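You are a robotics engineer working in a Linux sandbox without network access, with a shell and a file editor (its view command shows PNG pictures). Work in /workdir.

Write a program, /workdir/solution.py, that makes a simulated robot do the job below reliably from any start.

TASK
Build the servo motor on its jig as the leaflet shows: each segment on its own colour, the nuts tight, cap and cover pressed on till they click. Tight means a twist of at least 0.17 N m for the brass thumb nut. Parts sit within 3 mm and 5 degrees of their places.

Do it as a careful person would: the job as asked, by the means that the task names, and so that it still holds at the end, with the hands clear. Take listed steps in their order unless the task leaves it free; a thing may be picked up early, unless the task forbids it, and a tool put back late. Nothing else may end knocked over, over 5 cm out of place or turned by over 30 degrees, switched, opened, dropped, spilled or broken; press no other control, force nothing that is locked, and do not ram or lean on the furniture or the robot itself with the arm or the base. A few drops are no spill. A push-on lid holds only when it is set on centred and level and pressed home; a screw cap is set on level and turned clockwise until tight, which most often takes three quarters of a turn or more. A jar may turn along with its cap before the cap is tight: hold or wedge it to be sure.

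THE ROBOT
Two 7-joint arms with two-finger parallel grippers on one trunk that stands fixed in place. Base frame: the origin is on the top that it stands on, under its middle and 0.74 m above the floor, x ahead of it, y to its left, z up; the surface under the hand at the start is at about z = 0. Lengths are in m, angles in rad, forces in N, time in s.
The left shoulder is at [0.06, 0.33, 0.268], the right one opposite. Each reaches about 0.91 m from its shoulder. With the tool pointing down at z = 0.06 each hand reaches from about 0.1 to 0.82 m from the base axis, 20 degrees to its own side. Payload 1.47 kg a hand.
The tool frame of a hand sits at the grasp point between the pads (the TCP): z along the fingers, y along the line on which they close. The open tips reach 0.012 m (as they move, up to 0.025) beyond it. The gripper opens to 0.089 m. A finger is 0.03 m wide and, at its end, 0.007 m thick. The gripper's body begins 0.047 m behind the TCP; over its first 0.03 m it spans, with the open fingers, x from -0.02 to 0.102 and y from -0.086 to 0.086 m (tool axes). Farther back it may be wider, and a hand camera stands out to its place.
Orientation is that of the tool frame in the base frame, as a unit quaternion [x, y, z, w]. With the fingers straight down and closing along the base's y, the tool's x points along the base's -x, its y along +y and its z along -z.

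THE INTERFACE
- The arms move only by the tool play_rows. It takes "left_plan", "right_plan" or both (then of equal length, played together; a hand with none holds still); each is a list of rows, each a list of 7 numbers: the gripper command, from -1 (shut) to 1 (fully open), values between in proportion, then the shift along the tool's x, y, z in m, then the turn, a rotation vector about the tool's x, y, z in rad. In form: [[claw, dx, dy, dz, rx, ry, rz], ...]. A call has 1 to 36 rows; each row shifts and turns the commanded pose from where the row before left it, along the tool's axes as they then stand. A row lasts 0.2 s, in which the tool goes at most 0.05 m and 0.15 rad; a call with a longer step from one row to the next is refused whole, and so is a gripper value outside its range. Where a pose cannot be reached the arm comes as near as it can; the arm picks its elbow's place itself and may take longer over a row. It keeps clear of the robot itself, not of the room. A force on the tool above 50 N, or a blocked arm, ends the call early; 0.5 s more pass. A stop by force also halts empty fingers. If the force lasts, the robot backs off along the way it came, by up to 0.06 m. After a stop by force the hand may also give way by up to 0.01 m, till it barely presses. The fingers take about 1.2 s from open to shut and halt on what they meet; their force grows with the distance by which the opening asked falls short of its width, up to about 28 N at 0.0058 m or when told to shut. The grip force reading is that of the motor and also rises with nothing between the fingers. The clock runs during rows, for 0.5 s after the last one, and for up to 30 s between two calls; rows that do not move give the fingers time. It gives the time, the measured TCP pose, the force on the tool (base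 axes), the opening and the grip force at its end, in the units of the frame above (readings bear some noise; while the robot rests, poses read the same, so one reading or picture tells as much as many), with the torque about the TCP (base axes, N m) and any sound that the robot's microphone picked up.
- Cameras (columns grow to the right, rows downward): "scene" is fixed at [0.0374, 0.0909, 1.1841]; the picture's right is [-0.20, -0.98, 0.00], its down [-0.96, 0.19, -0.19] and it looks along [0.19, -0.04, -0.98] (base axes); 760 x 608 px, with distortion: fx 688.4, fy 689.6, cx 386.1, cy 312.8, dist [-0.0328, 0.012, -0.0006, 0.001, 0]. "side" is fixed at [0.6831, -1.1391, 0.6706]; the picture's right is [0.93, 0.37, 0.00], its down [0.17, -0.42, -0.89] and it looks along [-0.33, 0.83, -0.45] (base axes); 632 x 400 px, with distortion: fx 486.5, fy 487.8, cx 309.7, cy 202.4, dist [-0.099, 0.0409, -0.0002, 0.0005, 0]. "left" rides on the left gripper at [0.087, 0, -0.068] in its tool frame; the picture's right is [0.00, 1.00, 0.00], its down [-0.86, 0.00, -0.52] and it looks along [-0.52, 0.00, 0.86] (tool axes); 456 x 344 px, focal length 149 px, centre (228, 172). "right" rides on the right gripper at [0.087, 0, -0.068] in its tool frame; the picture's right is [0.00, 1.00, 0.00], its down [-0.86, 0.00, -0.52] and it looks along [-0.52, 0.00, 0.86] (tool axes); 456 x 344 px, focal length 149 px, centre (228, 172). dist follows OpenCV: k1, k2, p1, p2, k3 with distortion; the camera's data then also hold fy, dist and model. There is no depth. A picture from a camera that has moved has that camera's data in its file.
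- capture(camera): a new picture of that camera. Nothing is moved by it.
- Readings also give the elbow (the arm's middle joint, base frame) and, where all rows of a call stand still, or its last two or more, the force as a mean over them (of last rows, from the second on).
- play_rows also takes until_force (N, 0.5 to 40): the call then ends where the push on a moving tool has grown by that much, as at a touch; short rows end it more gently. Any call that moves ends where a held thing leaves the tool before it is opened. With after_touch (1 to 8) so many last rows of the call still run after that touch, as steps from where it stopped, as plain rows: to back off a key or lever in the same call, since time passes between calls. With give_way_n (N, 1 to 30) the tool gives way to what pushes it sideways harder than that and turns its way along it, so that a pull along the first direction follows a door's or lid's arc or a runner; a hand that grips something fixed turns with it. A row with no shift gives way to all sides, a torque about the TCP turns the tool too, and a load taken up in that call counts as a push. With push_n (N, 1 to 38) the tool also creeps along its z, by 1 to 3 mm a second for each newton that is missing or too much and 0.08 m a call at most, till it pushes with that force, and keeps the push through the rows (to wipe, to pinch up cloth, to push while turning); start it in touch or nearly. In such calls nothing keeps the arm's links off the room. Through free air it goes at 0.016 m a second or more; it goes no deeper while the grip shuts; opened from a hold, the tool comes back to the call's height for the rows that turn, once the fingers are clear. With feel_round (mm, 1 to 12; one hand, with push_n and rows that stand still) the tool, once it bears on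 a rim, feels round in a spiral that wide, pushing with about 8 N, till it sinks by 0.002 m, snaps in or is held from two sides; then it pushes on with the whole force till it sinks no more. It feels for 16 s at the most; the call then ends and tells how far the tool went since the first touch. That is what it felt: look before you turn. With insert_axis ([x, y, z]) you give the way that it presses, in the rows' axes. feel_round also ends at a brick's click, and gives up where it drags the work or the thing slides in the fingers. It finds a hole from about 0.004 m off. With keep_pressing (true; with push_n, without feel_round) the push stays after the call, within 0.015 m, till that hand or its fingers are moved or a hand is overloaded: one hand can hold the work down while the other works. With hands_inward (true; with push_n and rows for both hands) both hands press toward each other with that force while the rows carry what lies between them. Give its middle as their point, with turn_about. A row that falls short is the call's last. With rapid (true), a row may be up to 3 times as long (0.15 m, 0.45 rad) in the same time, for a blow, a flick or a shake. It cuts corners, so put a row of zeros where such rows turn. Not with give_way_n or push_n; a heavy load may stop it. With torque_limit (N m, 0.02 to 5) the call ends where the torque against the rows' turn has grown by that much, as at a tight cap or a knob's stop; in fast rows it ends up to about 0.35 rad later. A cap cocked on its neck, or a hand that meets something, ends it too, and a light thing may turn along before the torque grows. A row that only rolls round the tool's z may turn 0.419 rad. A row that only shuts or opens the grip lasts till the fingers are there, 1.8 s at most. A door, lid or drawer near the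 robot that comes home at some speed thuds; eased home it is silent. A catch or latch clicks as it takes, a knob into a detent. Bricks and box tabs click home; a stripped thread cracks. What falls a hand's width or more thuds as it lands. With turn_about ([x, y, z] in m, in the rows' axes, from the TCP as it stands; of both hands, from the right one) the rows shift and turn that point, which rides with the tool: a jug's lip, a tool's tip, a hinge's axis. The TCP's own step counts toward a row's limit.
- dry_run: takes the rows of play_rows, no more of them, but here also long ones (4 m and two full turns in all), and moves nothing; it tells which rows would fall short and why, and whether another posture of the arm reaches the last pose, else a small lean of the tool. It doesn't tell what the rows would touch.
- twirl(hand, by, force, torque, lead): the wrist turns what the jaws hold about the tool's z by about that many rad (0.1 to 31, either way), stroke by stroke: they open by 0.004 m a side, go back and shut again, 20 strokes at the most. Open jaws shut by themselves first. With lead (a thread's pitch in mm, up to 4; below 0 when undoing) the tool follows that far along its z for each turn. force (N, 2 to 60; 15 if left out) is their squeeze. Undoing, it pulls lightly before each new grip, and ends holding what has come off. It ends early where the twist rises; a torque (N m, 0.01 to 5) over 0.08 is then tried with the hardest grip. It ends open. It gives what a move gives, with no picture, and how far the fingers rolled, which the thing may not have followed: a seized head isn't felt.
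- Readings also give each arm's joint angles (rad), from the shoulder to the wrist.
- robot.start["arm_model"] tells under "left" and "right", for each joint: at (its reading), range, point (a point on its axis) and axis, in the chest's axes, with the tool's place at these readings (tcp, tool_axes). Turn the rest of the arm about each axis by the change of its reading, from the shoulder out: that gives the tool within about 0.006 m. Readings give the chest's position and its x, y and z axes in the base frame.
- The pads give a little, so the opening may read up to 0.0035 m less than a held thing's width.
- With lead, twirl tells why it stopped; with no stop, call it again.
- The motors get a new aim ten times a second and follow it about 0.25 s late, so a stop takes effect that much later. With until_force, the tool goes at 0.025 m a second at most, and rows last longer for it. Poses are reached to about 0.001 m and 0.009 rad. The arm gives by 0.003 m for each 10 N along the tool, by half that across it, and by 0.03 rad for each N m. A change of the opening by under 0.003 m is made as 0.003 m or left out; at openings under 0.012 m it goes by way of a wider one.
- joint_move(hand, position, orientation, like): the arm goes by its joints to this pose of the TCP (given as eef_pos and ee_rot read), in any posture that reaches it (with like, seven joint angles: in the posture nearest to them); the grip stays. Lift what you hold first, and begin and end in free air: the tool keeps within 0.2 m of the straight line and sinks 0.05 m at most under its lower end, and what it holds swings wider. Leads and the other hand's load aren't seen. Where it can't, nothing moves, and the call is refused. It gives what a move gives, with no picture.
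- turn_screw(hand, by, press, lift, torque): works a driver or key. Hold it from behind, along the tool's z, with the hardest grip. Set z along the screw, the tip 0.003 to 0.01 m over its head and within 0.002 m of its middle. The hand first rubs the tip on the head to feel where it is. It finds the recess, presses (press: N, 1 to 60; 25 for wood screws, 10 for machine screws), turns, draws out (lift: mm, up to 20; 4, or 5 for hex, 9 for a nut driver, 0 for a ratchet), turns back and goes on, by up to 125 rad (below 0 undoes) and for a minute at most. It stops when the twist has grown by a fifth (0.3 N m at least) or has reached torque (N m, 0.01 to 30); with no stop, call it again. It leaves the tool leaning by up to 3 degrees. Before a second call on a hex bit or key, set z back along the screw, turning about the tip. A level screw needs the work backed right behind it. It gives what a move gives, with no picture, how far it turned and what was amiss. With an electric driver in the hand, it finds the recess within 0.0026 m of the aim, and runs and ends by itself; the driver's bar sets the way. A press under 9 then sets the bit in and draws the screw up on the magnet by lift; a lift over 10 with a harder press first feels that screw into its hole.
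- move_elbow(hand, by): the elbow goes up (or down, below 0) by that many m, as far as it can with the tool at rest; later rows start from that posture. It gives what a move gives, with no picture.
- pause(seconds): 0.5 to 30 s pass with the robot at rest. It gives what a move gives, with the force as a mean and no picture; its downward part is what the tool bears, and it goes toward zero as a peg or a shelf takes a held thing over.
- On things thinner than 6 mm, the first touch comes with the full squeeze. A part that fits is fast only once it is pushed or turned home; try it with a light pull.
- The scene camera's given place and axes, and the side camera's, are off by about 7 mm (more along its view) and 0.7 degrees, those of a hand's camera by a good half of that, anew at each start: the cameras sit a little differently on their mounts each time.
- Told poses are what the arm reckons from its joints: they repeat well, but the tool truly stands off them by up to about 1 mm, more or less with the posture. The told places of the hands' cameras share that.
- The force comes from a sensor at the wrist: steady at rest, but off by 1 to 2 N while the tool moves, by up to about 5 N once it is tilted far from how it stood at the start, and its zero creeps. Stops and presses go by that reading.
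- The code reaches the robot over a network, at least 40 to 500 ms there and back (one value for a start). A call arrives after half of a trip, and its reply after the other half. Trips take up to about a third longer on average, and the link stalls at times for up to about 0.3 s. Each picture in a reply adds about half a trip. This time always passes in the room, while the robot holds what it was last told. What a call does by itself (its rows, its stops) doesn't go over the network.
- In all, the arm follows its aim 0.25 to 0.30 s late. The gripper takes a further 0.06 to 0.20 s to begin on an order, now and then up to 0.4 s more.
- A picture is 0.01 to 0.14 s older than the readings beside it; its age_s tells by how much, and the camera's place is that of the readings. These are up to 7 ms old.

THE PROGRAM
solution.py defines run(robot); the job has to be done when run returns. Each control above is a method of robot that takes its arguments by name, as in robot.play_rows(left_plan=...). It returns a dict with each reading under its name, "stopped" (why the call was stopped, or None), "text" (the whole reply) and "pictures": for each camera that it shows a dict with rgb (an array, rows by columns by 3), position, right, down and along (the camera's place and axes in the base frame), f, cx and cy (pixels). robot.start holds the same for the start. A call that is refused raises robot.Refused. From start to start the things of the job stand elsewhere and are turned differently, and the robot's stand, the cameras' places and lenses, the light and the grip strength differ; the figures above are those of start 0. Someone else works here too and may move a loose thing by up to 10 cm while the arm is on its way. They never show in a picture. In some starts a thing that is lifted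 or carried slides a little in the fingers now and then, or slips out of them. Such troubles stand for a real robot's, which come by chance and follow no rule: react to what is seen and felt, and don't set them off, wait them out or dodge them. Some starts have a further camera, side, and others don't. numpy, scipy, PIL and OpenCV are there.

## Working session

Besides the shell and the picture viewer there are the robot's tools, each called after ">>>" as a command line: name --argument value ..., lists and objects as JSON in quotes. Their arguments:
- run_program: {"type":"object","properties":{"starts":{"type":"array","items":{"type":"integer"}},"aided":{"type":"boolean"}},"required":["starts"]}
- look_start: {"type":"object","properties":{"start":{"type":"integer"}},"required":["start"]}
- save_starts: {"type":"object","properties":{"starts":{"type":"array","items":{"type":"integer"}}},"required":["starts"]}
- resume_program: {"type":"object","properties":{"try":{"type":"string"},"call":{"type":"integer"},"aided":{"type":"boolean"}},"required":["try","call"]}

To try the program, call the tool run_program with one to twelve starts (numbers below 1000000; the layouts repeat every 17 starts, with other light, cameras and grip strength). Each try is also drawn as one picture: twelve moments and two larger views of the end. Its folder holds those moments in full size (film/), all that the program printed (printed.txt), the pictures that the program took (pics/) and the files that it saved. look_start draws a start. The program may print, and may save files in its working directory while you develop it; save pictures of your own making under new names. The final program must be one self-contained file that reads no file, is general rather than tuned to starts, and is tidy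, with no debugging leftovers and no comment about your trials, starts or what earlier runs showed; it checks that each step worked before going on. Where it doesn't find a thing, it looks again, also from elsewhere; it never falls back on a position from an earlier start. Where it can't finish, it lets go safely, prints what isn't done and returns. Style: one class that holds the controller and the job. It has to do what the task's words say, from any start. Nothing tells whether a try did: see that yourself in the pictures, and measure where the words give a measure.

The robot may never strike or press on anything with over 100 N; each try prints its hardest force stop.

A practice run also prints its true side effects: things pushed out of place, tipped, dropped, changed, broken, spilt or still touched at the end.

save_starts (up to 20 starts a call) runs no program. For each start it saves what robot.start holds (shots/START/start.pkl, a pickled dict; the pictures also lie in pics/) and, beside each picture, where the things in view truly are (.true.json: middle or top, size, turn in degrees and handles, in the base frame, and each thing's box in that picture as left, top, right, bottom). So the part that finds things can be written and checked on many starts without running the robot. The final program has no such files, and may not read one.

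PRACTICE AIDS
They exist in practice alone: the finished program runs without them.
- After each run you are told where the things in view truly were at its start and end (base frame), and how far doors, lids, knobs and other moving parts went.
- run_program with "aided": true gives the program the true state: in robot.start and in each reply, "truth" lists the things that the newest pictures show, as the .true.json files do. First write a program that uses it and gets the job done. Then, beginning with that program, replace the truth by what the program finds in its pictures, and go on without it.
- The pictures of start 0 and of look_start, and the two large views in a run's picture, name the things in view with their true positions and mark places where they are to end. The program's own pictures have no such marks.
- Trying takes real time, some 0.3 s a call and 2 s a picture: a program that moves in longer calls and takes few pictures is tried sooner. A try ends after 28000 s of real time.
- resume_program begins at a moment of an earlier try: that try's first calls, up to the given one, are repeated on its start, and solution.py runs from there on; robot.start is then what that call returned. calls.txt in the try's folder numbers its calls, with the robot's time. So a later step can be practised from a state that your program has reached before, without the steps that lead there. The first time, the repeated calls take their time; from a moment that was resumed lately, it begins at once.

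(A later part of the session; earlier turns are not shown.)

```bash
cd /workdir && cat src/d_robot.py src/e_look.py
```

```text
class ServoBuilder:
    """Finds the jig and the parts, and builds the motor step by step."""

    def __init__(self, robot):
        self.robot = robot
        self.now = robot.start
        chest = np.array(robot.start['chest position'])
        self.arms = {}
        for hand in SIDES:
            model = {name: np.array(value, float) for name, value in robot.start['arm_model'][hand].items()}
            self.arms[hand] = Record(at=model['at'], limits=model['range'], points=model['point'] + chest, axes=model['axis'],
                                     tcp=model['tcp'] + chest, tool=model['tool_axes'].T, shoulder=model['point'][1] + chest)
        self.aims = {hand: self.pose(hand) for hand in SIDES}
        self.opening = {hand: WIDE for hand in SIDES}
        self.mounts = {hand: np.zeros(6) for hand in SIDES}
        self.jig = {}
        self.colours = []
        self.loose = []
        self.built = []
        self.held = None
        self.active = None
        self.room = None

    # ------------------------------------------------------------ readings and plain moves

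    def pose(self, hand):
        return np.array(self.now[hand + '_eef_pos']), Rotation.from_quat(self.now[hand + '_ee_rot']).as_matrix()

    def height(self, hand):
        return self.now[hand + '_eef_pos'][2]

    def width(self, hand):
        return self.now[hand + '_grip_width']

    def note(self, hand, reply, aim=None):
        """Takes in the reply to a move towards an aim; gives why it stopped, and raises if the part in the hand is gone."""
        self.now = reply
        stopped = reply['stopped'] or ''
        if aim is None or stopped and 'as was asked' not in stopped:
            aim = self.pose(hand)
        elif stopped:
            start, way = self.aims[hand][0], aim[0] - self.aims[hand][0]
            aim = start + way * ((self.pose(hand)[0] - start) @ way) / (way @ way), aim[1]
        self.aims[hand] = aim
        if self.held and 'left the tool' in stopped:
            self.now = self.robot.pause(seconds=1)
        if self.held and self.width(hand) < max(self.opening[hand] + 0.4 * MM, self.held.grip.width - 5 * MM):
            part, self.held = self.held.part, None
            part.pose, part.lost = np.r_[self.pose(hand)[0][:2], 0], True
            self.loose.append(part)
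            raise RuntimeError(f'the {part.kind} slipped out of the fingers')
        return stopped

    def play(self, hand, shift=np.zeros(3), roll=np.zeros(3), count=1, **options):
        """Shifts the tool (base axes) and turns it (its own axes) in equal rows, each making up for the rounding of the last."""
        claw, (position, axes), rows = float(np.clip(2 * self.opening[hand] / WIDE - 1, -1, 1)), self.aims[hand], []
        for point in np.linspace(position, position + shift, count + 1)[1:]:
            row = np.round(np.r_[(point - position) @ axes, roll / count], 4)
            rows.append([claw, *row.tolist()])
            position, axes = position + axes @ row[:3], axes @ turn(row[3:])
        reply = self.robot.play_rows(**{hand + '_plan': rows}, **options)
        return self.note(hand, reply, None if 'push_n' in options or 'out of reach' in reply['text'] else (position, axes))

    def set_opening(self, hand, width):
        self.opening[hand] = min(width, WIDE)
        self.play(hand)
        return self.width(hand)

    def move(self, hand, position, axes=None, pace=30 * MM):
        """A straight move through free air."""
        here, stand = self.aims[hand]
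        roll = np.zeros(3) if axes is None else turn_between(stand, axes)
        count = int(min(36, max(1, np.ceil(norm(position - here) / pace), np.ceil(norm(roll) / 0.12))))
        stopped = self.play(hand, position - here, roll, count)
        if stopped or norm(self.pose(hand)[0] - position) > 6 * MM:
            raise RuntimeError(f'the {hand} hand did not get where it should: {stopped or "out of reach"}')

    def lower(self, hand, z, force=4, pace=2 * MM):
        """Straight down to this height; tells whether it met something on the way."""
        for left in range(int(np.ceil((self.aims[hand][0][2] - z) / (36 * pace))), 0, -1):
            gap = (self.aims[hand][0][2] - z) / left
            if self.play(hand, -UP * gap, count=min(36, int(np.ceil(gap / pace))), until_force=force):
                return True
        return False

    # ------------------------------------------------------------ the arms' reach

    def forward(self, hand, joints):
        """The tool's position and axes at these joint angles, and how they change with each."""
        arm, about, shift, axes, points = self.arms[hand], np.eye(3), np.zeros(3), [], []
        for axis, point, change in zip(arm.axes, arm.points, joints - arm.at):
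            axes.append(about @ axis)
            points.append(about @ point + shift)
            about = about @ turn(axis * change)
            shift = points[-1] - about @ point
        position = about @ arm.tcp + shift
        return position, about @ arm.tool, np.vstack([np.cross(axes, position - points).T, np.transpose(axes)])

    def solve(self, hand, position, axes, joints):
        """Joint angles for a pose, near the given ones."""
        for _ in range(25):
            here, stand, slopes = self.forward(hand, joints)
            error = np.r_[position - here, stand @ turn_between(stand, axes)]
            if norm(error) < 2e-4:
                break
            change = slopes.T @ np.linalg.solve(slopes @ slopes.T + 1e-4 * np.eye(6), error)
            joints = np.clip(joints + change / max(1, norm(change) / 0.4), *self.arms[hand].limits.T)
        return joints

    def wrist(self, hand, position, axes):
        """The wrist's bearing, level distance and height as seen from the shoulder."""
        x, y, z = position - WRIST_LENGTH * axes[:, 2] - self.arms[hand].shoulder
        return np.arctan2(y, x), np.hypot(x, y), z

    def upright_posture(self, hand, position, axes):
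        """Joint angles with the elbow straight above the line from the shoulder to the wrist."""
        bearing, out, up = self.wrist(hand, position, axes)
        upper, fore, span = norm(UPPER_ARM), norm(FOREARM), np.hypot(out - WRIST_OFFSET, up)
        lift = np.arccos(np.clip((upper ** 2 + span ** 2 - fore ** 2) / (2 * upper * span), -1, 1))
        bend = np.arccos(np.clip((upper ** 2 + fore ** 2 - span ** 2) / (2 * upper * fore), -1, 1))
        shoulder = np.arctan2(out - WRIST_OFFSET, up) - lift - np.arctan2(*UPPER_ARM)
        elbow = np.pi - bend + np.arctan2(*UPPER_ARM) + np.arctan2(*FOREARM)
        roll = -wrap(yaw_of(axes) - bearing - np.pi)
        guess = np.array([-SIDES[hand] * bearing, shoulder, 0, elbow, 0, np.pi - shoulder - elbow, -SIDES[hand] * roll])
        return self.solve(hand, position, axes, np.clip(guess, *self.arms[hand].limits.T))

    def strain(self, hand, position, axes, lift=50 * MM):
        """How awkward a pose is for the arm, with room to lift from it; infinite where it is out of reach."""
        bearing, out, up = self.wrist(hand, position, axes)
        far, near = np.hypot(out - WRIST_OFFSET, up + lift), np.hypot(out, up)
        roll = abs(wrap(yaw_of(axes) - bearing - np.pi))
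        inner = min(norm((point - self.arms[hand].shoulder)[:2]) for point in (position, position + axes @ CAMERA - 0.05 * heading3(bearing)))
        across = norm(position[:2] - self.arms[hand].shoulder[:2] * (1, -1))
        if far > 0.64 or near < 0.19 or roll > 2.8 or inner < 0.095 or abs(bearing) > 2.3 or across < 0.17:
            return np.inf
        limits = ramp(far, 0.56, 0.64), ramp(near, 0.25, 0.19), ramp(across, 0.27, 0.17)
        return 3 * np.sum(np.square(limits)) + 0.1 * roll + 2 * ramp(roll, 2.4, 2.8)

    def within_reach(self, hand, position, axes, z):
        """The point at this height over a position, moved in or out as far as the upright posture needs."""
        point = np.r_[position[:2], z]
        bearing, out, up = self.wrist(hand, point, axes)
        nearest, farthest = (WRIST_OFFSET + np.sqrt(max(span ** 2 - up ** 2, 0.09 ** 2)) for span in (0.15, 0.638))
        return point + heading3(bearing) * (np.clip(out, nearest, farthest) - out)

    # ------------------------------------------------------------ room to move

    def obstacles(self, without=None, motor=True):
        """The blocks of the robot's feet and mast, the jig, the loose things and what is built so far."""
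        blocks = [[(*arm.shoulder[:2], 0, 0, 0.068, 0.02, 0), (*arm.shoulder[:2], 0, 0, 0.05, 0.15, 0)] for arm in self.arms.values()]
        blocks.append([(0, 0, 0, 0, 0.055, 0.03, 0), (0, 0, 0, 0, 0.04, 1, 0)])
        blocks += [blocks_at(JIG, pose) for pose in list(self.jig.values())[:motor]]
        blocks += [blocks_at(SHAPES[part.kind], part.pose, part.foot) for part in self.loose + self.built * motor
                   if part is not without and not part.lost]
        return np.vstack(blocks)

    def gap(self, points, blocks):
        """The least distance from the points to the blocks, and that to the fixed things of the room."""
        blocks = blocks[gaps_beside(blocks, points.mean(0)) < 0.25]
        to_blocks = np.maximum(gaps_beside(blocks, points), points[:, 2:] - blocks[:, 5]).min(initial=1)
        return to_blocks, np.maximum(self.room[tuple(cell_of(points).T)], points[:, 2:] - LEVELS).min()

    def body(self, hand):
        """Points of the hand as it is now, and of what it holds, in tool axes."""
        points = hand_points(self.width(hand))
        if self.held:
            hold, outline = self.held.grip, SHAPES[self.held.part.kind].outline[:, :3]
            foot = np.vstack([outline * (share, share, 0) for share in (1, 0.7, 0.35)])
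            points = np.vstack([points, (foot - hold.position) @ hold.axes])
        return points

    def awkwardness(self, hand, position, axes, width, blocks):
        """The cost of a tool pose by its reach and the room round it; infinite where it cannot be taken."""
        cost = self.strain(hand, position, axes)
        if cost == np.inf:
            return cost
        to_blocks, to_room = self.gap(position + hand_points(width) @ axes.T, blocks)
        if to_blocks < -6 * MM:
            return np.inf
        return cost + 2.5 * ramp(to_blocks, 10 * MM, 0) ** 2 + 60 * ramp(to_blocks, 1.5 * MM, -6 * MM) + 12 * ramp(to_room, 25 * MM, 0) ** 2

    def hover(self, hand, position, axes, margin=18 * MM):
        """The lowest point straight above a position at which the hand is clear of everything."""
        points, blocks = position + self.body(hand) @ axes.T, self.obstacles()
        for lift in np.arange(0, 0.2, 8 * MM):
            if min(self.gap(points + UP * lift, blocks)[0], points[:, 2].min() + lift) > margin:
                break
        return position + UP * lift

    def rise(self, hand):
        """Straight up into free air, as far as the arm reaches there."""
        here, axes = self.pose(hand)
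        goal = self.hover(hand, here, axes)
        if goal[2] > here[2] + MM:
            self.play(hand, UP * 6 * MM, count=2)
            self.play(hand, UP * (goal[2] - self.height(hand)), count=int((goal[2] - here[2]) / (20 * MM)) + 1)

    def travel(self, hand, position, axes):
        """From free air to free air, as low as the things on the way allow; ends as near as the arm's reach allows."""
        if self.active not in (None, hand):
            self.park(self.active)
        self.active = hand
        (here, stand), points, blocks = self.pose(hand), self.body(hand), self.obstacles()

        def least_gap(poses):
            return min(min(self.gap(point + points @ frame.T, blocks)) for point, frame, *_ in poses)

        needed, routes = min(30 * MM, least_gap([(here, stand), (position, axes)]) - 3 * MM), []
        for z in np.arange(max(here[2], position[2]), 0.47, 25 * MM):
            first, last = self.within_reach(hand, here, stand, z), self.within_reach(hand, position, axes, z)
            begin = self.solve(hand, first, stand, np.array(self.now[hand + '_joint angles']))
            end = self.upright_posture(hand, last, axes)
            poses = [self.forward(hand, joints) for joints in np.linspace(begin, end, 8 + int(10 * norm(end - begin)))]
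            poses += [(point, stand) for point in np.linspace(here, first, 5)] + [(point, axes) for point in np.linspace(last, position, 5)]
            routes.append((least_gap(poses), -z, first, last, begin, end))
            if routes[-1][0] >= needed:
                break
        _, _, first, last, begin, end = max(routes, key=lambda route: route[:2])
        if norm(first - here) > 4 * MM:
            self.move(hand, first)
        for joints in np.linspace(begin, end, int(abs(end[0] - begin[0]) / 1.2) + 2)[1:-1]:
            self.swing(hand, *self.forward(hand, joints)[:2], joints)
        self.swing(hand, last, axes, end)
        if norm(last - position) > 4 * MM:
            self.move(hand, position, axes)

    def swing(self, hand, position, axes, joints):
        reply = self.robot.joint_move(hand=hand, position=position.tolist(), like=joints.tolist(),
                                      orientation=Rotation.from_matrix(axes).as_quat().tolist())
        stopped = self.note(hand, reply, (position, axes))
        if stopped:
            raise RuntimeError(f'the {hand} arm was stopped: {stopped}')

    def polar_pose(self, hand, radius, bearing, z):
        """A pose by its distance and outward bearing from the shoulder, with the camera looking back."""
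        bearing *= SIDES[hand]
        return np.r_[self.arms[hand].shoulder[:2] + radius * heading(bearing), z], pointing_down(bearing + np.pi)

    def park(self, hand):
        self.active = None
        self.travel(hand, *self.polar_pose(hand, 0.47, 1.1, 0.36))
        self.active = None

    # ------------------------------------------------------------ looking

    def look(self, hand):
        return make_view(self.robot.capture(camera=hand)['pictures'][hand], self.mounts[hand])

    def map_room(self, heights):
        """Keeps, for each height level, how far each cell is from anything fixed that reaches it."""
        heights = cv2.morphologyEx(cv2.morphologyEx(heights, cv2.MORPH_OPEN, np.ones((3, 3))), cv2.MORPH_CLOSE, np.ones((7, 7)))
        self.room = np.dstack([CELL * cv2.distanceTransform((heights < level - 15 * MM).astype('u1'), cv2.DIST_L2, 3) for level in LEVELS])

    def survey(self):
        """Pictures of the whole bench from above everything that stands on it."""
        views = []
        for hand in SIDES:
            for radius, bearing in SURVEY:
                self.travel(hand, *self.polar_pose(hand, radius, bearing, 0.34))
                views.append(self.look(hand))
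        return views

    def views_round(self, hand, xy, stations):
        """Pictures of a place from several sides; a station is a turn away from the hand's easiest yaw, and a height."""
        views, bearing = [], self.wrist(hand, np.r_[xy, 0], pointing_down(0))[0]
        for away, z in stations:
            axes = pointing_down(bearing + np.pi + away)
            position = self.within_reach(hand, np.r_[xy, z] - 0.6 * axes @ CAMERA, axes, z)
            while position[2] < 0.34 and min(self.gap(position + self.body(hand) @ axes.T, self.obstacles())) < 20 * MM:
                position = self.within_reach(hand, position, axes, position[2] + 20 * MM)
            try:
                self.travel(hand, position, axes)
            except self.robot.Refused:
                continue
            views.append(self.look(hand))
        return views

    def calibrate(self, hand, guess):
        """Finds the camera's mount and the jig's pose, as this arm reckons it, from close pictures of the jig."""
        views = self.views_round(hand, guess[:2], ((0, 0.27), (-0.7, 0.18), (-2.1, 0.18), (0.7, 0.18), (2.1, 0.18)))
        numbers, agreement = fit_edges(views, JIG_RIMS, guess, [5 * MM, 5 * MM, 2 * DEG] + [4 * MM] * 3 + [0.007] * 3,
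                                       (8, 6, 4, 3, 2, 2), JIG_TABS)
        if agreement < 0.45 or norm(numbers[3:6]) > 25 * MM:
            raise RuntimeError(f'the {hand} camera did not make out the jig')
        self.jig[hand], self.mounts[hand][:] = numbers[:3], numbers[3:9]
        return views

    def read_colours(self, views):
        """The colour of each pocket: the two of each colour that suit the pictures best."""
        spots = np.vstack([circle(3, 28, 6, (31, 0)), circle(2.5, 12, 4, (55, 0))])
        spots = placed(around(spots, POCKETS), next(iter(self.jig.values()))).reshape(len(POCKETS), -1, 5)
        votes = {colour: sum(sample(likeness(view.raw, colour), project(view, spots)).mean(1) for view in views) for colour in COLOURS}
        return max(set(itertools.permutations(COLOURS * 2)), key=lambda order: sum(votes[colour][k] for k, colour in enumerate(order)))

    def off_fixtures(self):
        """The cells in which a loose part can stand."""
        fixed = np.vstack([blocks_at(JIG, next(iter(self.jig.values())))[:1], self.obstacles()[[0, 2, 4]]])
        return gaps_beside(fixed, GRID).min(2) > 3 * MM

    def get_bearings(self):
        """Finds the jig, its colours, the parts and the fixed things round them."""
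        self.map_room(np.zeros(CELLS, 'f4'))
        for hand in SIDES:
            self.move(hand, np.r_[self.pose(hand)[0][:2], 0.36])
        self.park('right')
        views = self.survey()
        found = sightings(views, JIG, np.ones(CELLS), most=4)
        if not found or found[0][0] < 0.07:
            raise RuntimeError('the jig is not to be seen')
        self.map_room(carve(views))
        close = [view for hand in ('right', 'left') for view in self.calibrate(hand, found[0][1])]
        self.colours = self.read_colours(close)
        self.loose = recognise(views + close, {kind: model.count for kind, model in SHAPES.items()}, self.off_fixtures())
        heights = carve(views + close)
        for block in self.obstacles()[6:]:
            heights[gaps_beside(block[None], GRID)[..., 0] < 20 * MM] = 0
        self.map_room(heights)

    def take_stock(self, views, region):
        """Brings the list of loose parts up to date within a region of the bench."""
        inside = [part for part in self.loose if part.lost or region[tuple(cell_of(part.pose))]]
        wanted = {kind: model.count - sum(part.kind == kind and not any(part is other for other in inside) for part in self.loose + self.built)
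                  for kind, model in SHAPES.items()}
        for seen in recognise(views, {kind: count for kind, count in wanted.items() if count}, region & self.off_fixtures(), least=0.25):
            known = [part for part in inside if part.kind == seen.kind]
            if known:
                old = min(known, key=lambda part: norm(part.pose[:2] - seen.pose[:2]))
                inside, self.loose = ([part for part in parts if part is not old] for parts in (inside, self.loose))
            self.loose.append(seen)

    def candidates(self, kind):
        """The loose parts of a kind; looks for them again, near their last place and then everywhere, if none is known."""
        def known():
            return [part for part in self.loose if part.kind == kind and not part.lost]

        for part in [part for part in self.loose if part.lost]:
            hand = min(SIDES, key=lambda hand: abs(norm(part.pose[:2] - self.arms[hand].shoulder[:2]) - 0.4))
            views = self.views_round(hand, part.pose[:2], ((0, 0.3), (-1.8, 0.24), (1.8, 0.24)))
            self.take_stock(views, np.linalg.norm(GRID - part.pose[:2], axis=2) < 0.22)
        if not known():
            self.take_stock(self.survey(), np.ones(CELLS, bool))
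        if not known():
            raise RuntimeError(f'the {kind} is not to be seen')
        return known()

    def inspect(self, hand, part, yaw):
        """Looks at a part from straight above, or as nearly as the arm can, and gives it its exact pose."""
        model, stations = SHAPES[part.kind], []
        for away, share, tilt in itertools.product((0, 0.8, -0.8, 1.6, -1.6, 2.4, -2.4), (1, 0.5, 0), (0, -0.25, 0.25)):
            axes = pointing_down(yaw + away, tilt)
            position = np.r_[part.pose[:2] - share * (axes @ CAMERA)[:2], model.top + 55 * MM]
            stations.append((0.3 * abs(away) + 3 * (1 - share) + 4 * abs(tilt) + self.strain(hand, position, axes, 20 * MM) / 2, position, axes))
        for rank, (cost, position, axes) in enumerate(sorted(stations, key=lambda station: station[0])[:12]):
            position = self.hover(hand, position, axes)
            to_room = self.gap(position + self.body(hand) @ axes.T, self.obstacles())[1]
            stations[rank] = (cost + 15 * (position[2] - model.top) + 10 * ramp(to_room, 25 * MM, 0) + self.strain(hand, position, axes, 0) / 2, position, axes)
        _, position, axes = min(stations[:12], key=lambda station: station[0])
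        self.travel(hand, position, axes)
        view = self.look(hand)
        pose, score = settle([view], model, part.pose[:2])
        turns = (0, np.pi) if model.period > np.pi else (0,)
        fits = [fit_edges([view], model.rims, pose + (0, 0, flip), (3 * MM, 3 * MM, 10 * DEG * bool(model.period)), (4, 3, 2, 1.5), swell=0.5) for flip in turns]
        numbers, agreement = max(fits, key=lambda fit: fit[1])
        if score < 0.2 or agreement < 0.25:
            part.lost = True
            raise RuntimeError(f'the {part.kind} is no longer where it was seen')
        part.pose = numbers[:3]
```

```bash
cd /workdir && cat src/f_job.py
```

```text
    # ------------------------------------------------------------ choosing a grip

    def seat_pose(self, hand, job, yaw):
        x, y, turned = self.jig[hand]
        return np.r_[(x, y) + turn(UP * turned)[:2, :2] @ job.at, turned + yaw]

    def choose(self, parts, grips, seats, foot):
        """The cheapest way to take one of the parts and hold it at one of the seats (poses by hand), or None."""
        best = None
        for hold, part, hand in itertools.product(sorted(grips, key=lambda hold: hold.cost), parts, SIDES):
            if best and hold.cost > best.cost:
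                break
            model, spare = SHAPES[part.kind], 0.2 * (hand != self.active)
            blocks = self.obstacles(without=part)
            turns = np.arange(0, 2 * np.pi - 0.01, model.period) if model.period else ANY_YAW
            take, turned = min((self.awkwardness(hand, *hold_pose(hold, part.pose + (0, 0, angle), part.foot), hold.width + 10 * MM, blocks), angle)
                               for angle in turns)
            if take + hold.cost >= (best.cost if best else np.inf):
                continue
            blocks = self.obstacles(without=part, motor=foot == 0)
            put, seat = min(((self.awkwardness(hand, *hold_pose(hold, seat, foot), hold.width + 6 * MM, blocks), seat) for seat in seats[hand]),
                            key=lambda option: option[0])
            cost = hold.cost + take + put + spare
            if cost < (best.cost if best else np.inf):
                best = Record(cost=cost, hand=hand, part=part, grip=hold, turned=turned, seat=seat)
        return best

    def plan(self, parts, job):
        return self.choose(parts, job.grips, {hand: [self.seat_pose(hand, job, yaw) for yaw in job.yaws] for hand in SIDES}, job.release)

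    def free_spots(self, near, without=None):
        """A few open places on the mat that suit both arms, the best first."""
        spots = GRID[::7, ::7].reshape(-1, 2)
        reach = np.array([np.linalg.norm(spots - arm.shoulder[:2], axis=1) for arm in self.arms.values()])
        spots = spots[(reach.min(0) > 0.25) & (reach.max(0) < 0.62)]
        room = np.minimum(gaps_beside(self.obstacles(without), spots).min(1), self.room[tuple(cell_of(spots).T)][:, 0])
        return spots[np.argsort(0.05 * np.linalg.norm(spots - near, axis=1) - np.minimum(room, 0.11))[:12:4]]

    def plan_relay(self, parts, job):
        """A way to move one of the parts to an open place from which it can be brought to the jig, or None."""
        options = []
        for part in parts:
            model, home = SHAPES[part.kind], part.pose
            for spot, yaw in itertools.product(self.free_spots(home[:2], part), np.arange(0, model.period or 1, 45 * DEG)[:8 if model.period else 1]):
                part.pose = np.r_[spot, yaw]
                onward = self.plan([part], job)
                options += [(onward.cost, part, part.pose)] if onward else []
            part.pose = home
        ways = []
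        for cost, part, pose in sorted(options, key=lambda option: option[0])[:4]:
            seats = [pose + (0, 0, angle) for angle in (np.arange(0, 6.2, SHAPES[part.kind].period) if SHAPES[part.kind].period else ANY_YAW)]
            way = self.choose([part], bench_grips(part.kind), dict.fromkeys(SIDES, seats), 0)
            if way:
                way.cost += cost + 3
                ways.append(way)
        return min(ways, key=lambda way: way.cost, default=None)

    # ------------------------------------------------------------ taking and putting

    def come_down(self, hand, position, axes, spare=0):
        """To a pose by way of the free air above it; tells whether it met something on the way down."""
        self.travel(hand, self.hover(hand, position + UP * spare, axes), axes)
        return self.lower(hand, position[2], force=6, pace=4 * MM)

    def take(self, way):
        """Closes the fingers on a part whose exact pose is known, and lifts it."""
        hand, part, hold = way.hand, way.part, way.grip
        position, axes = hold_pose(hold, part.pose + (0, 0, way.turned), part.foot)
        self.set_opening(hand, hold.width + 10 * MM)
        if self.come_down(hand, position, axes):
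            part.lost = True
            raise RuntimeError(f'the fingers met something on their way down to the {part.kind}')
        width = self.set_opening(hand, hold.width - 2 * MM if part.kind == 'seal' else 0)
        if abs(width - hold.width + MM) > 3.5 * MM:
            self.set_opening(hand, hold.width + 10 * MM)
            part.lost = True
            raise RuntimeError(f'the fingers did not close on the {part.kind}')
        miss = (self.pose(hand)[0] - position) @ axes * (1, 0, 1)
        self.loose = [other for other in self.loose if other is not part]
        self.held = Record(hand=hand, part=part, grip=Record(width=hold.width, axes=hold.axes, position=hold.position + hold.axes @ miss))
        self.rise(hand)

    def bring_over(self, seat, entry):
        """Carries the held part to just above the height at which it may first touch."""
        self.come_down(self.held.hand, *hold_pose(self.held.grip, seat, entry + 4 * MM), spare=6 * MM)

    def foot_height(self):
        return self.height(self.held.hand) - self.held.grip.position[2]

    def let_go(self, parts, seat, foot):
        """Opens the fingers a little and enters the part in a list at its new place."""
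        held, self.held = self.held, None
        self.set_opening(held.hand, held.grip.width + 6 * MM)
        held.part.pose, held.part.foot = seat, foot
        parts.append(held.part)

    def put_down(self, seat):
        hand = self.held.hand
        self.bring_over(seat, 2 * MM)
        self.lower(hand, self.held.grip.position[2] - 3 * MM, force=3, pace=1.5 * MM)
        self.let_go(self.loose, seat, 0)
        self.rise(hand)

    def fetch(self, job):
        """Ends holding a part for this step, by way of an open place if no hand can bring it straight; gives its seat."""
        for _ in range(6):
            parts = self.candidates(job.kind)
            for looked in range(4):
                way = self.plan(parts, job)
                if not way or way.cost > 7:
                    ways = [way for way in (way, self.plan_relay(parts, job)) if way]
                    way = min(ways, key=lambda way: way.cost, default=None)
                if not way:
                    raise RuntimeError(f'no hand can take the {job.kind}')
                if way.part.seen_by == way.hand:
                    break
                self.inspect(way.hand, way.part, yaw_of(hold_pose(way.grip, way.part.pose + (0, 0, way.turned))[1]))
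                way.part.seen_by, parts = way.hand, [way.part]
            way.part.seen_by = None
            self.take(way)
            if norm(way.seat[:2] - self.jig[way.hand][:2]) < 80 * MM:
                return way.seat
            self.put_down(way.seat)
        raise RuntimeError(f'no hand can bring the {job.kind} to the jig')

    def insert(self, job, seat):
        """Lowers the held part into its seat, feeling round for the way in wherever it is caught."""
        hand, hold = self.held.hand, self.held.grip
        position, axes = hold_pose(hold, seat, job.release)
        self.bring_over(seat, job.entry)
        beyond = 2.5 * MM if job.release == job.foot else 0
        for _ in range(5):
            self.lower(hand, position[2] - beyond, pace=1.8 * MM)
            if self.foot_height() < job.release + 2 * MM:
                return
            print('caught', job.kind, round(self.foot_height() / MM, 1))
            self.play(hand, count=3, push_n=6, feel_round=4)
        raise RuntimeError(f'the {job.kind} does not go into its place')

    def press(self, hand, forces):
        """Pushes down harder and harder; tells whether something clicked home."""
        for force in forces:
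            self.lower(hand, self.height(hand) - 4 * MM - force * 0.35 * MM, force, pace=MM)
            if 'snap' in self.now['text'] or 'click' in self.now['text']:
                return True
        return False

    def feel_top(self, hand, job, seat):
        """Sets the fingertips on the part; gives the height of its foot."""
        top, width = SHAPES[job.kind].top, job.felt * MM
        spot, yaw = seat[:2], yaw_of(self.aims[hand][1])
        if job.kind == 'housing':
            spot = self.aims[hand][0][:2]
            yaw = np.arctan2(*(seat[:2] - spot)[::-1])
        if job.kind == 'cover':
            spot = spot - 11 * MM * heading(yaw)
        self.rise(hand)
        self.set_opening(hand, width)
        touch = job.foot + top + tip_depth(width)
        if not self.come_down(hand, np.r_[spot, touch + 4 * MM], pointing_down(yaw), spare=job.release - job.foot + 6 * MM):
            self.lower(hand, touch - 4 * MM)
        return self.height(hand) - tip_depth(width) - top

    def fit(self, job):
        """One try at one step."""
        seat = self.fetch(job)
        hand = self.held.hand
        self.insert(job, seat)
        if job.kind == 'nut':
            held, self.held = self.held, None
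            self.spin(hand, 32, 0.07)
            held.part.pose, held.part.foot = seat, job.foot - 5.5 * MM
            self.built.append(held.part)
            return self.rise(hand)
        clicked = job.press and self.press(hand, (10, 20))
        self.let_go(self.built, seat, job.foot)
        if job.felt is not None and not clicked:
            foot = self.feel_top(hand, job, seat)
            print('felt', job.kind, round((foot - job.foot) / MM, 1))
            if job.press or foot > job.foot + 1.5 * MM:
                clicked = self.press(hand, (15, 28, 40) if job.press else (15,))
                print('pressed', clicked, round((self.height(hand) - tip_depth(job.felt * MM) - SHAPES[job.kind].top - job.foot) / MM, 1))
        self.rise(hand)

    def spin(self, hand, angle, torque):
        """Turns the nut between the fingers clockwise by so much, or until it takes this twist; tells whether it did."""
        while angle > 0.5:
            stopped = self.note(hand, self.robot.twirl(hand=hand, by=angle, torque=torque, lead=1.0))
            self.opening[hand] = self.width(hand)
            angle -= abs(self.now['fingers rolled'])
            if 'twist' in stopped or 'too hard' in stopped:
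                return True
            if 'nothing' in stopped or self.now['fingers rolled'] == 0:
                raise RuntimeError('the fingers found no nut to turn')
        return False

    def tighten(self):
        hold = grip(24, 5.5)
        for angle, torque in ((25, 0.07), (12, 0.22), (6, 0.22)):
            for rod, nut in zip(RODS, [part for part in self.built if part.kind == 'nut']):
                job = self.nut_step(rod)
                poses = [(hand, *hold_pose(hold, self.seat_pose(hand, job, yaw), nut.foot)) for hand in SIDES for yaw in job.yaws]
                hand, position, axes = min(poses, key=lambda pose: self.strain(*pose) + (pose[0] != self.active))
                self.set_opening(hand, 34 * MM)
                self.come_down(hand, position, axes)
                self.spin(hand, angle, torque)
                nut.foot = 0.105
                self.rise(hand)

    def nut_step(self, rod):
        return step('nut', grips_across(24, 5, shifts=(0, 4, -4)), 111.5, 117, 54 * heading(rod), rod + np.array([0, 20, -20, 180, 200, 160]) * DEG)

    def recover(self):
        """Back to empty hands in free air."""
        if self.active:
            self.rise(self.active)
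        if self.held:
            self.put_down(np.r_[self.free_spots(self.pose(self.active)[0][:2])[0], yaw_of(self.pose(self.active)[1]) - yaw_of(self.held.grip.axes)])

    def do(self, job):
        for attempt in range(4):
            try:
                return self.fit(job)
            except (RuntimeError, self.robot.Refused) as trouble:
                print(f'{job.kind}: {trouble}')
                self.recover()
        raise RuntimeError(f'the {job.kind} could not be fitted')

    def segment_step(self, pocket, filled):
        grips = segment_grips((pocket - 1) % 6 in filled, (pocket + 1) % 6 in filled, 1 if pocket % 2 else -1)
        return step(self.colours[pocket] + ' segment', grips, 28, 34, 32 * heading(POCKETS[pocket]), POCKETS[pocket:pocket + 1])

    def segment_steps(self):
        """The segments in turn round the jig, ending at the pocket whose segment is easiest to hold aslant."""
        def cost(pocket):
            job = self.segment_step(pocket, range(6))
            way = self.plan(self.candidates(job.kind), job)
            return way.cost if way else np.inf

        last = min(range(6), key=cost)
        order = [(last + 1 + k) % 6 for k in range(6)]
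        return [self.segment_step(pocket, order[:k]) for k, pocket in enumerate(order)]

    def build(self):
        self.get_bearings()
        between_rods = np.arange(6) * 60 * DEG
        self.do(step('bearing', grips_across(32, 5, shifts=(0, 4, -4)), 28, 34, yaws=(RODS[:, None] + np.array([165, 180, 195]) * DEG).ravel(), release=30, felt=0))
        for job in self.segment_steps():
            self.do(job)
        self.do(step('ring', grips_across(80, 2, shifts=(0,)), 75, 79, yaws=between_rods))
        self.do(step('rotor', grips_across(12, 78, shifts=(0,)), 29, 85))
        self.do(step('housing', grips_across(7, 58, (0, np.pi), (0,), (0,), (0, 43.3)), 28, 85, yaws=(RODS[:, None] + np.array([-50, -30, -10]) * DEG).ravel(), release=56, felt=0))
        self.do(step('bearing', grips_across(32, 2), 92, 168, release=98, felt=15))
        self.do(step('shield', grips_across(38.7, 17, yaws=np.arange(8) * 15 * DEG, shifts=(0,)), 92, 168, yaws=RODS))
        for rod in RODS:
            self.do(self.nut_step(rod))
        self.tighten()
        self.do(step('seal', grips_across(26, 4), 114, 168, release=120.5, felt=15))
        self.do(step('spacer', grips_across(18, 3), 126, 168))
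        self.do(step('pulley', grips_across(34.8, 8), 136, 168))
        self.do(step('cover', [grip(40, 5, tilt=-0.2), grip(40, 5, shift=-10)], 33.6, 36, (-67.3, 0), (0,), felt=0, press=1))
        self.do(step('cap', grips_across(15.6, 5), 160, 168, felt=0, press=1))
        self.park(self.active)


def run(robot):
    ServoBuilder(robot).build()
```

```bash
cd /workdir && cat src/b_vision.py; cat tools/dev.py tools/wrapper.py tools/build.py
```

```text
# ---------------------------------------------------------------- pictures

CELL = 3 * MM
CORNER = np.array([-0.3, -1.11])
CELLS = (420, 740)
TALLEST = 0.3
GRID = CORNER + CELL * np.moveaxis(np.indices(CELLS), 0, -1)
LEVELS = np.arange(1, 16) * TALLEST / 15
MAT = np.array([75, 120, 92], 'f4')


def make_view(picture, mount):
    """A picture in colours that are measured against the mat round about, with its camera."""
    rgb = picture['rgb'].astype('f4')
    r, g, b = rgb.transpose(2, 0, 1)
    greenish = (g > 1.15 * r) & (g > 1.04 * b) & (g > 35)
    usual = np.median(rgb[greenish], 0) if greenish.sum() > 500 else MAT
    ratio = cv2.GaussianBlur(rgb, (0, 0), 0.8) / usual
    level = ratio.mean(2)
    mat = (np.ptp(ratio, axis=2) < 0.13 * level) & (level > 0.45) & (level < 1.7)
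    mat = cv2.erode(mat.astype('f4'), np.ones((3, 3)))[..., None]
    local = (cv2.GaussianBlur(mat * rgb, (0, 0), 9) + 0.03 * usual) / (cv2.GaussianBlur(mat, (0, 0), 9)[..., None] + 0.03)
    rows, columns = np.indices(level.shape)
    axes = np.array([picture['right'], picture['down'], picture['along']], float)
    rays = np.dstack([columns - picture['cx'], rows - picture['cy'], np.full(level.shape, picture['f'])]) @ axes
    steepness = np.clip(-rays[..., 2] / np.linalg.norm(rays, axis=2), 0, 1)
    clear_of_fingers = rows < 1.13 * picture['cy'] + 60 * ramp(abs(columns - picture['cx']), 100, 190)
    return Record(rgb=rgb / local.astype('f4') * MAT, raw=rgb / usual * MAT, mount=mount, axes=axes,
                  position=np.array(picture['position']), f=picture['f'], centre=np.array([picture['cx'], picture['cy']]),
                  weight=(steepness ** 4 * clear_of_fingers).astype('f4'))


def likeness(rgb, name):
    """From 0 to 1: how much each of these colours is like the named one."""
    r, g, b = np.moveaxis(rgb, -1, 0)
    total = r + g + b + 30
    u, v, level = (r - g) / total, (b - (r + g) / 2) / total, (r + g + b) / MAT.sum()
    tint = np.hypot(u + 0.157 * level / (level + 0.105), v + 0.017)
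    if name == 'mat':
        return ramp(tint, 0.13, 0.04) * ramp(level, 0.4, 0.8) * ramp(level, 1.7, 1.25)
    if name == 'solid':
        return 1 - likeness(rgb, 'mat')
    grey = ramp(np.hypot(u + 0.02, v), 0.14, 0.08)
    if name == 'steel':
        return grey * np.maximum(ramp(tint, 0.03, 0.08), ramp(level, 0.7, 0.4))
    if name == 'light':
        return grey * ramp(level, 0.95, 1.4)
    if name == 'dark':
        return ramp(level, 0.95, 0.6) * ramp(np.hypot(u + 0.05, v), 0.18, 0.1) * ramp(tint + 0.25 * (1 - level), 0.06, 0.15)
    if name == 'blue':
        return ramp(v, 0.06, 0.2)
    if name == 'green':
        return ramp(u, -0.19, -0.3) * ramp(level, 0.3, 0.55)
    if name == 'vivid':
        return np.max([likeness(rgb, colour) for colour in COLOURS], 0)
    hue, strength = np.arctan2(-v, u + 0.05) / DEG, np.hypot(u + 0.05, v)
    low, high, least = {'red': (10, 38, 0.3), 'brown': (10, 45, 0.17), 'orange': (38, 58, 0.28),
                        'brass': (56, 100, 0.17), 'yellow': (58, 95, 0.24)}[name]
    return ramp(hue, low - 8, low) * ramp(hue, high + 8, high) * ramp(strength, 0.5 * least, least)


def camera_matrix(view, mount=None):
    """The 3 by 4 projection of a view, set right by what is known of the camera's mount."""
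    mount = view.mount if mount is None else mount
    lens = np.array([[view.f, 0, view.centre[0]], [0, view.f, view.centre[1]], [0, 0, 1]])
    return lens @ Rotation.from_rotvec(mount[3:]).as_matrix() @ np.c_[view.axes, -view.axes @ view.position - mount[:3]]


def project(view, points, mount=None):
    matrix = camera_matrix(view, mount)
    image = points[..., :3] @ matrix[:, :3].T + matrix[:, 3]
    return image[..., :2] / np.maximum(image[..., 2:], 1e-3)


def sample(image, pixels, method=cv2.INTER_LINEAR):
    grid = np.clip(pixels, -99, 9999).reshape(-1, pixels.shape[-2], 2).astype('f4')
    return cv2.remap(image, grid, None, method).reshape(pixels.shape[:-1] + image.shape[2:])


def from_above(view, image, z):
    """An image of this view laid on the map of the bench, as if all of it lay at the height z."""
    plane = np.array([[0, CELL, CORNER[0]], [CELL, 0, CORNER[1]], [0, 0, z], [0, 0, 1]])
    return cv2.warpPerspective(image, camera_matrix(view) @ plane, CELLS[::-1], flags=cv2.INTER_LINEAR | cv2.WARP_INVERSE_MAP)


def cell_of(xy):
    return np.clip(np.round((xy[..., :2] - CORNER) / CELL).astype(int), 0, np.array(CELLS) - 1)


def mosaic(views, colour, z):
    total, weights = 0, 1e-3
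    for view in views:
        weight = view.weight / view.position[2] ** 2
        total = total + from_above(view, likeness(view.rgb, colour) * weight, z)
        weights = weights + from_above(view, weight, z)
    return (total / (weights + 0.05)).astype('f4')


def ring_mean(image, inner, outer):
    reach = int(outer / CELL) + 1
    distance = CELL * np.hypot(*np.mgrid[-reach:reach + 1, -reach:reach + 1])
    kernel = ramp(distance, inner - CELL, inner) * ramp(distance, outer + CELL, outer)
    return np.maximum(cv2.filter2D(image, -1, (kernel / kernel.sum()).astype('f4')), 0)


def silhouette(view, points):
    """Outline points as the camera sees them against the bench: those that face it lie at the foot."""
    facing = ((view.position[:2] - points[..., :2]) * points[..., 3:]).sum(-1) > 0
    points = points.copy()
    points[..., 2] *= ~facing
    return points


def match(views, model, poses):
    """From 0 to 1 for each pose: how well the views show this thing standing there."""
    scores, weights = [], []
    outline = placed(model.outline, poses)
    for view in views:
        middle = np.r_[poses[:, :2].mean(0), 0]
        distance = norm(view.position - middle)
        weight = sample(view.weight, project(view, outline[len(poses) // 2])).mean() / distance ** 2
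        if weight < 0.05:
            continue
        edge = silhouette(view, outline)
        step = np.dstack([edge[..., 3:], 0 * edge[..., :1]]) * max(2 * MM, 1.4 * distance / view.f)
        mat = likeness(view.rgb, 'mat')
        contrast = sample(mat, project(view, edge[..., :3] + step)) - sample(mat, project(view, edge[..., :3] - step))
        colours = [sample(likeness(view.rgb, colour), project(view, placed(points, poses))).mean(-1) for colour, points in model.marks]
        scores.append(np.clip(contrast, 0, 1).mean(-1) * np.prod(colours, 0) ** (1 / len(colours)))
        weights.append(weight)
    if not scores:
        return np.zeros(len(poses))
    scores = np.array(scores)
    weights = np.array(weights)[:, None] * (0.25 + scores)
    return (weights * scores).sum(0) / weights.sum(0)


def settle(views, model, xy):
    """The best matching pose near a place, and its score."""
    yaws = np.arange(0, model.period, min(15 * DEG, 10 * MM / model.radius)) if model.period else np.zeros(1)
    pose, step = np.r_[xy, 0], max(2 * MM, model.radius / 20)
    for _ in range(3):
        shifts = step * np.arange(-2, 3)
        poses = pose + np.array(list(itertools.product(shifts, shifts, yaws)))
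        scores = match(views, model, poses)
        pose, step = poses[scores.argmax()], step / 2
        yaws = step / model.radius * np.arange(-2, 3) * 2 if model.period else yaws
    return pose, float(scores.max())


def sightings(views, model, allowed, most=8):
    """Likely places of a thing within the allowed cells, as (score, pose), the best first."""
    colour, points = model.marks[0]
    radii = np.hypot(*points[:, :2].T)
    inner = radii.min() if radii.min() > 20 * MM else 0
    outer = model.radius + 4 * MM
    coloured = mosaic(views, colour, points[0, 2]) * allowed.astype('f4')
    promise = (ring_mean(coloured, inner, radii.max()) - 0.7 * ring_mean(coloured, outer, outer + 5 * MM))
    promise = promise * ring_mean(mosaic(views, 'mat', 0), outer, outer + 12 * MM) ** 0.7 * allowed
    peaks = np.argwhere((promise == maximum_filter(promise, 7)) & (promise > 0.02))
    peaks = peaks[np.argsort(-promise[tuple(peaks.T)])[:most]]
    found = [settle(views, model, CORNER + CELL * peak)[::-1] for peak in peaks]
    return sorted(found, key=lambda sighting: -sighting[0])


def recognise(views, wanted, allowed, least=0.2):
    """Things of the wanted kinds ({kind: how many}) that the views show; each spot goes to its best match."""
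    seen = [(score, kind, pose) for kind, count in wanted.items()
            for score, pose in sightings(views, SHAPES[kind], allowed, 4 + 2 * count) if score > least]
    things = []
    for score, kind, pose in sorted(seen, key=lambda sighting: -sighting[0]):
        taken = any(norm(pose[:2] - other.pose[:2]) < 0.6 * (SHAPES[kind].radius + SHAPES[other.kind].radius) + 5 * MM for other in things)
        if not taken and sum(other.kind == kind for other in things) < wanted[kind]:
            things.append(Record(kind=kind, pose=pose, foot=0, lost=False, seen_by=None))
    return things


def carve(views):
    """For each cell the lowest height at which some view sees through to the mat."""
    heights = np.full(CELLS, TALLEST, 'f4')
    mats = [cv2.erode((likeness(view.rgb, 'mat') > 0.4) * np.sign(view.weight), np.ones((3, 3))) for view in views]
    for z in np.arange(TALLEST, -MM, -10 * MM):
        for view, mat in zip(views, mats):
            if view.position[2] > z + 30 * MM:
                heights[from_above(view, mat, z) > 0.5] = max(z, 0)
    return heights


def edges_in(view, points, mount, reach):
    """For outline points: whether an edge shows within `reach` pixels, where it is, and its normal."""
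    normals = np.c_[points[:, 3:], np.zeros(len(points))] * 0.1 * MM
    pixels = project(view, points, mount)
    along = project(view, points[:, :3] + np.cross([0, 0, 1], normals), mount) - pixels
    across = along[:, ::-1] * (1, -1) / (np.linalg.norm(along, axis=1, keepdims=True) + 1e-12)
    across *= np.sign(((project(view, points[:, :3] + normals, mount) - pixels) * across).sum(1, keepdims=True))
    steps = np.arange(-reach - 1, reach + 2.1, 0.25)
    line = sample(view.raw, pixels[:, None] + steps[:, None] * across[:, None], cv2.INTER_CUBIC)
    change = np.linalg.norm(line - line[:, -3:].mean(1, keepdims=True), axis=2)
    slope, steps = (change[:, :-6] - change[:, 6:]), steps[3:-3]
    outermost = slope / (1 + (change[:, 6:] / 25) ** 2)
    best = (outermost * np.exp(-0.5 * (steps / reach) ** 2)).argmax(1)
    near = slope * (abs(steps - steps[best, None] + 0.25) < 1.3)
    near = np.clip(near - 0.6 * near.max(1, keepdims=True), 1e-6, None)
    offset = (near * steps).sum(1) / near.sum(1)
    seen = (slope.max(1) > 12) & (abs(offset) < reach) & (sample(view.weight, pixels[None])[0] > 0.02)
    return seen, pixels + offset[:, None] * across, across


def fit_edges(views, rims, pose, spread, reaches, flats=np.zeros((0, 5)), swell=0):
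    """Fits a thing's pose (3 numbers) and the camera's mount (6) to its edges, each within its spread.

    Rims are top edges of walls and count only where the wall is hidden; all edges may lie out or in by about
    `swell` pixels. Returns the nine numbers, that offset, and the share of the edge points that agree with them.
    """
    model = np.vstack([rims, flats])
    start = np.r_[pose, views[0].mount, 0]
    spread = np.r_[spread, np.zeros(9 - len(spread)), swell]
    free = spread > 0

    def state(change):
        numbers = start.copy()
        numbers[free] += change * spread[free]
        return numbers

    def misfit(change):
        numbers = state(change)
        points = placed(model, numbers[:3])
        return np.concatenate([((project(view, points[seen], numbers[3:9]) - pixels) * across).sum(1) + numbers[9]
                               for view, seen, pixels, across in found] + [0.5 * change])

    change = np.zeros(free.sum())
    for reach in reaches:
        numbers, found, expected = state(change), [], 0
        points = placed(model, numbers[:3])
        for view in views:
            seen, pixels, across = edges_in(view, points, numbers[3:9], reach)
            towards = view.position - points[:, :3]
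            shown = ((towards[:, :2] * points[:, 3:]).sum(1) < 0.08 * towards[:, 2]) | (np.arange(len(model)) >= len(rims))
            expected += (shown & (sample(view.weight, pixels[None])[0] > 0.02)).sum()
            seen &= shown
            found.append((view, seen, pixels[seen], across[seen]))
        change = least_squares(misfit, change, loss='cauchy', f_scale=max(0.4, reach / 4), max_nfev=10).x
    return state(change), float((abs(misfit(change)[:-len(change)]) < 0.8).sum() / max(expected, 1))
"""dev wrapper: logs calls and (aided) truth comparisons"""
import sys,time,json,pickle,traceback,re
sys.path[:0]=['/workdir','/workdir/tools']
import numpy as np, cv2, shutil
shutil.copy('/workdir/job.py','job_used.py')
import job
from job import *
np.set_printoptions(precision=1,suppress=True,linewidth=220)
T0=time.time(); LOG=open('log.txt','w',buffering=1); OUT=[]
def log(*a): print(*a,file=LOG)
def say(*a): log('##',*a); OUT.append(' '.join(map(str,a)))
job.print=say
NAME={'bearing':'bearing','yellow':'yellow segment','green':'green segment','red stator':'red segment','bus ring':'ring','housing':'housing','rotor':'rotor','shield':'shield','seal':'seal','spacer':'spacer','pulley':'pulley','nut':'nut','cover':'cover','cap':'cap'}
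def kind(n): return next((v for k,v in NAME.items() if k in n),n)
def tpose(t):
    k=kind(t['name']); c=np.array(t['centre'][:2]); y=t['yaw']*DEG
    if k=='shield': y+=np.pi/2; c=c-0.0087*heading(y)
    if k=='cover': y+=np.pi/2
    return np.r_[c,y]
class Proxy:
    def __init__(s,r): s.r=r; s.start=r.start; s.Refused=r.Refused; s.n=0; s.truth=[]
    def __getattr__(s,name):
        f=getattr(s.r,name)
        def g(**k):
            s.n+=1
            try: o=f(**k)
            except s.r.Refused as e: log(s.n,name,'REFUSED',e,{a:np.round(b,3).tolist() if a!='hand' else b for a,b in k.items() if 'plan' not in a}); raise
            if name=='capture':
                t=o.get('truth',[]); s.truth=t['things'] if isinstance(t,dict) else t; s.pic=o['pictures']; log(s.n,'capture',k['camera']); return o
            if name=='dry_run': log(s.n,name,o['text']); return o
            h=k.get('hand') or ('left' if 'left_plan' in k else 'right')
            R=Rotation.from_quat(o[h+'_ee_rot']).as_matrix()
            ex=[l for l in o['text'].split('\n') if not l.startswith(('left_','right_','chest','t:','stops so','stopped','left joints','right joints','head pan'))]
            log(s.n,f"t={o['t']:.0f}",name[:5],h[0],np.array(o[h+'_eef_pos'])*1000,f"y={yaw_of(R)/DEG:.0f} w={o[h+'_grip_width']*1000:.1f} F={o[h+'_wrist_force']}",
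                {a:b for a,b in k.items() if a in('until_force','push_n','feel_round','by','torque')} or '',np.round(o[h+'_joint angles'],1).tolist() if name=='joint_move' else '',f'[{time.time()-T0:.0f}]',re.sub(r'; the commanded.*|stopped in | \((left|right) hand\)','',o['stopped'] or '').replace('the force on the tool changed by as much as was asked','TOUCH'),*ex)
            return o
        return g
class Dev(ServoBuilder):
    peek=True; n=0
    def true(s,k,near,hand=None,name=None):
        if hand:
            p=s.robot.capture(camera=hand)['pictures'][hand]
            if name: s.save(p,name,hand)
        c=[t for t in s.robot.truth if kind(t['name'])==k and (k!='nut' or norm(np.array(t['centre'][:2])-near[:2])<.03)]
        return min(c,key=lambda t:norm(np.array(t['centre'][:len(near)])-near)) if c else None
    def save(s,p,name,hand):
        name=f'{s.robot.n:04d}_{name}'.replace(' ','_'); cv2.imwrite(name+'.png',p['rgb'][:,:,::-1])
        P,R=s.pose(hand); j={k:(x.tolist() if hasattr(x,'tolist') else x) for k,x in p.items() if k!='rgb'}|dict(tcp=P.tolist(),axes=R.tolist(),mount=s.mounts[hand].tolist(),hand=hand,truth=s.robot.truth,width=s.width(hand),jig=s.jig[hand].tolist() if hand in s.jig else None)
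        if s.held: j|=dict(kind=s.held.part.kind,gp=s.held.grip.position.tolist(),ga=s.held.grip.axes.tolist())
        json.dump(j,open(name+'.json','w'))
    def look(s,hand):
        v=super().look(hand); s.save(s.robot.pic[hand],'look',hand); return v
    def get_bearings(s):
        super().get_bearings()
        log('## jig',{h:(j*[1000,1000,1/DEG]) for h,j in s.jig.items()},{h:m*1000 for h,m in s.mounts.items()},s.colours,len(s.loose),'parts')
    def inspect(s,hand,part,yaw):
        p0=part.pose.copy()
        try: super().inspect(hand,part,yaw)
        finally:
            t=s.true(part.kind,part.pose[:2])
            if t: log('## inspect',part.kind,hand,'shift',(part.pose-p0)[:2]*1000,'err',(part.pose-tpose(t))[:2]*1000,round(wrap(part.pose[2]-tpose(t)[2])/DEG,1) if SHAPES[part.kind].period else '',t['tilt'])
    def inhand(s,tag):
        h=s.held.hand; P,R=s.pose(h); k=s.held.part.kind; g=s.held.grip
        c=P+R@((np.array([0,0,SHAPES[k].top/2])-g.position)@g.axes)
        t=s.true(k,c,h,tag+'_'+k)
        if t:
            e=(np.r_[tpose(t)[:2],t['centre'][2]]-c)@R*1000; log('##',tag,k,'inhand err',e,'tilt',t['tilt'])
            if norm(e)>2.2 or t['tilt']>2: OUT.append(f"[{tag} {k} {e} tilt {t['tilt']}]")
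    def take(s,way):
        log('## take',way.part.kind,way.hand,'cost',round(way.cost,1),'gripcost',round(way.grip.cost,1),'seat',way.seat*[1000,1000,1/DEG])
        super().take(way)
        if s.peek: s.inhand('lifted')
    def rise(s,hand):
        if s.peek and s.held and not hasattr(s.held,'ref'): s.held.ref=1; s.inhand('grasp')
        super().rise(hand)
    def bring_over(s,seat,entry):
        super().bring_over(seat,entry)
        if s.peek: s.inhand('over')
    def put_down(s,seat):
        OUT.append(f'[put down {s.held.part.kind}]'); super().put_down(seat)
    def fit(s,j):
        log('## ==== STEP',j.kind,'call',s.robot.n); 
        try: pickle.dump({k:v for k,v in s.__dict__.items() if k not in('robot','room','now') and not callable(v)},open(f'state_{s.robot.n:04d}.pkl','wb'))
        except Exception as e: log('nopickle',e)
        super().fit(j)
        if s.peek:
            p=s.built[-1]; t=s.true(p.kind,np.r_[p.pose[:2],p.foot],s.active,'done_'+p.kind)
            if t:
                e=(tpose(t)-p.pose)[:2]*1000; dz=(t['foot_top_z'][0]-j.foot)*1000; log('## done',j.kind,e,'dz',round(dz),'tilt',t['tilt'])
                if norm(e)>2.5 or (abs(dz)>1.5 and j.kind!='nut') or t['tilt']>2: OUT.append(f"[done {j.kind} {e} dz {dz:.0f} tilt {t['tilt']}]")
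    def map_room(s,heights):
        super().map_room(heights); np.save('heights.npy',heights.astype('f2'))
def main(robot,body=lambda b:b.build(),peek=True):
    t=time.time(); b=Dev(Proxy(robot)); b.peek=peek and 'truth' in robot.start
    try: body(b)
    except Exception: log(traceback.format_exc()); OUT.append('EXC '+traceback.format_exc()[-260:])
    OUT[:]=[o for o in OUT if not o.startswith(('caught','felt'))]
    print(' | '.join(OUT)[-1200:]); print('built',len(b.built),'calls',b.robot.n,'sim',b.now['t'],'real',round(time.time()-t))
def restore(b,d,n):
    st=pickle.load(open(f'/workdir/runs/{d}/state_{n:04d}.pkl','rb')); b.__dict__.update(st); b.map_room(np.load(f'/workdir/runs/{d}/heights.npy').astype('f4')); b.robot.n=n
import sys; sys.path.insert(0,'/workdir/tools'); import dev
def run(robot): dev.main(robot)
import glob
s=''.join(open(f).read() for f in sorted(glob.glob('/workdir/src/[a-z]_*.py')))
open('/workdir/job.py','w').write(s); print(len(s.split('\n')),'lines')
```

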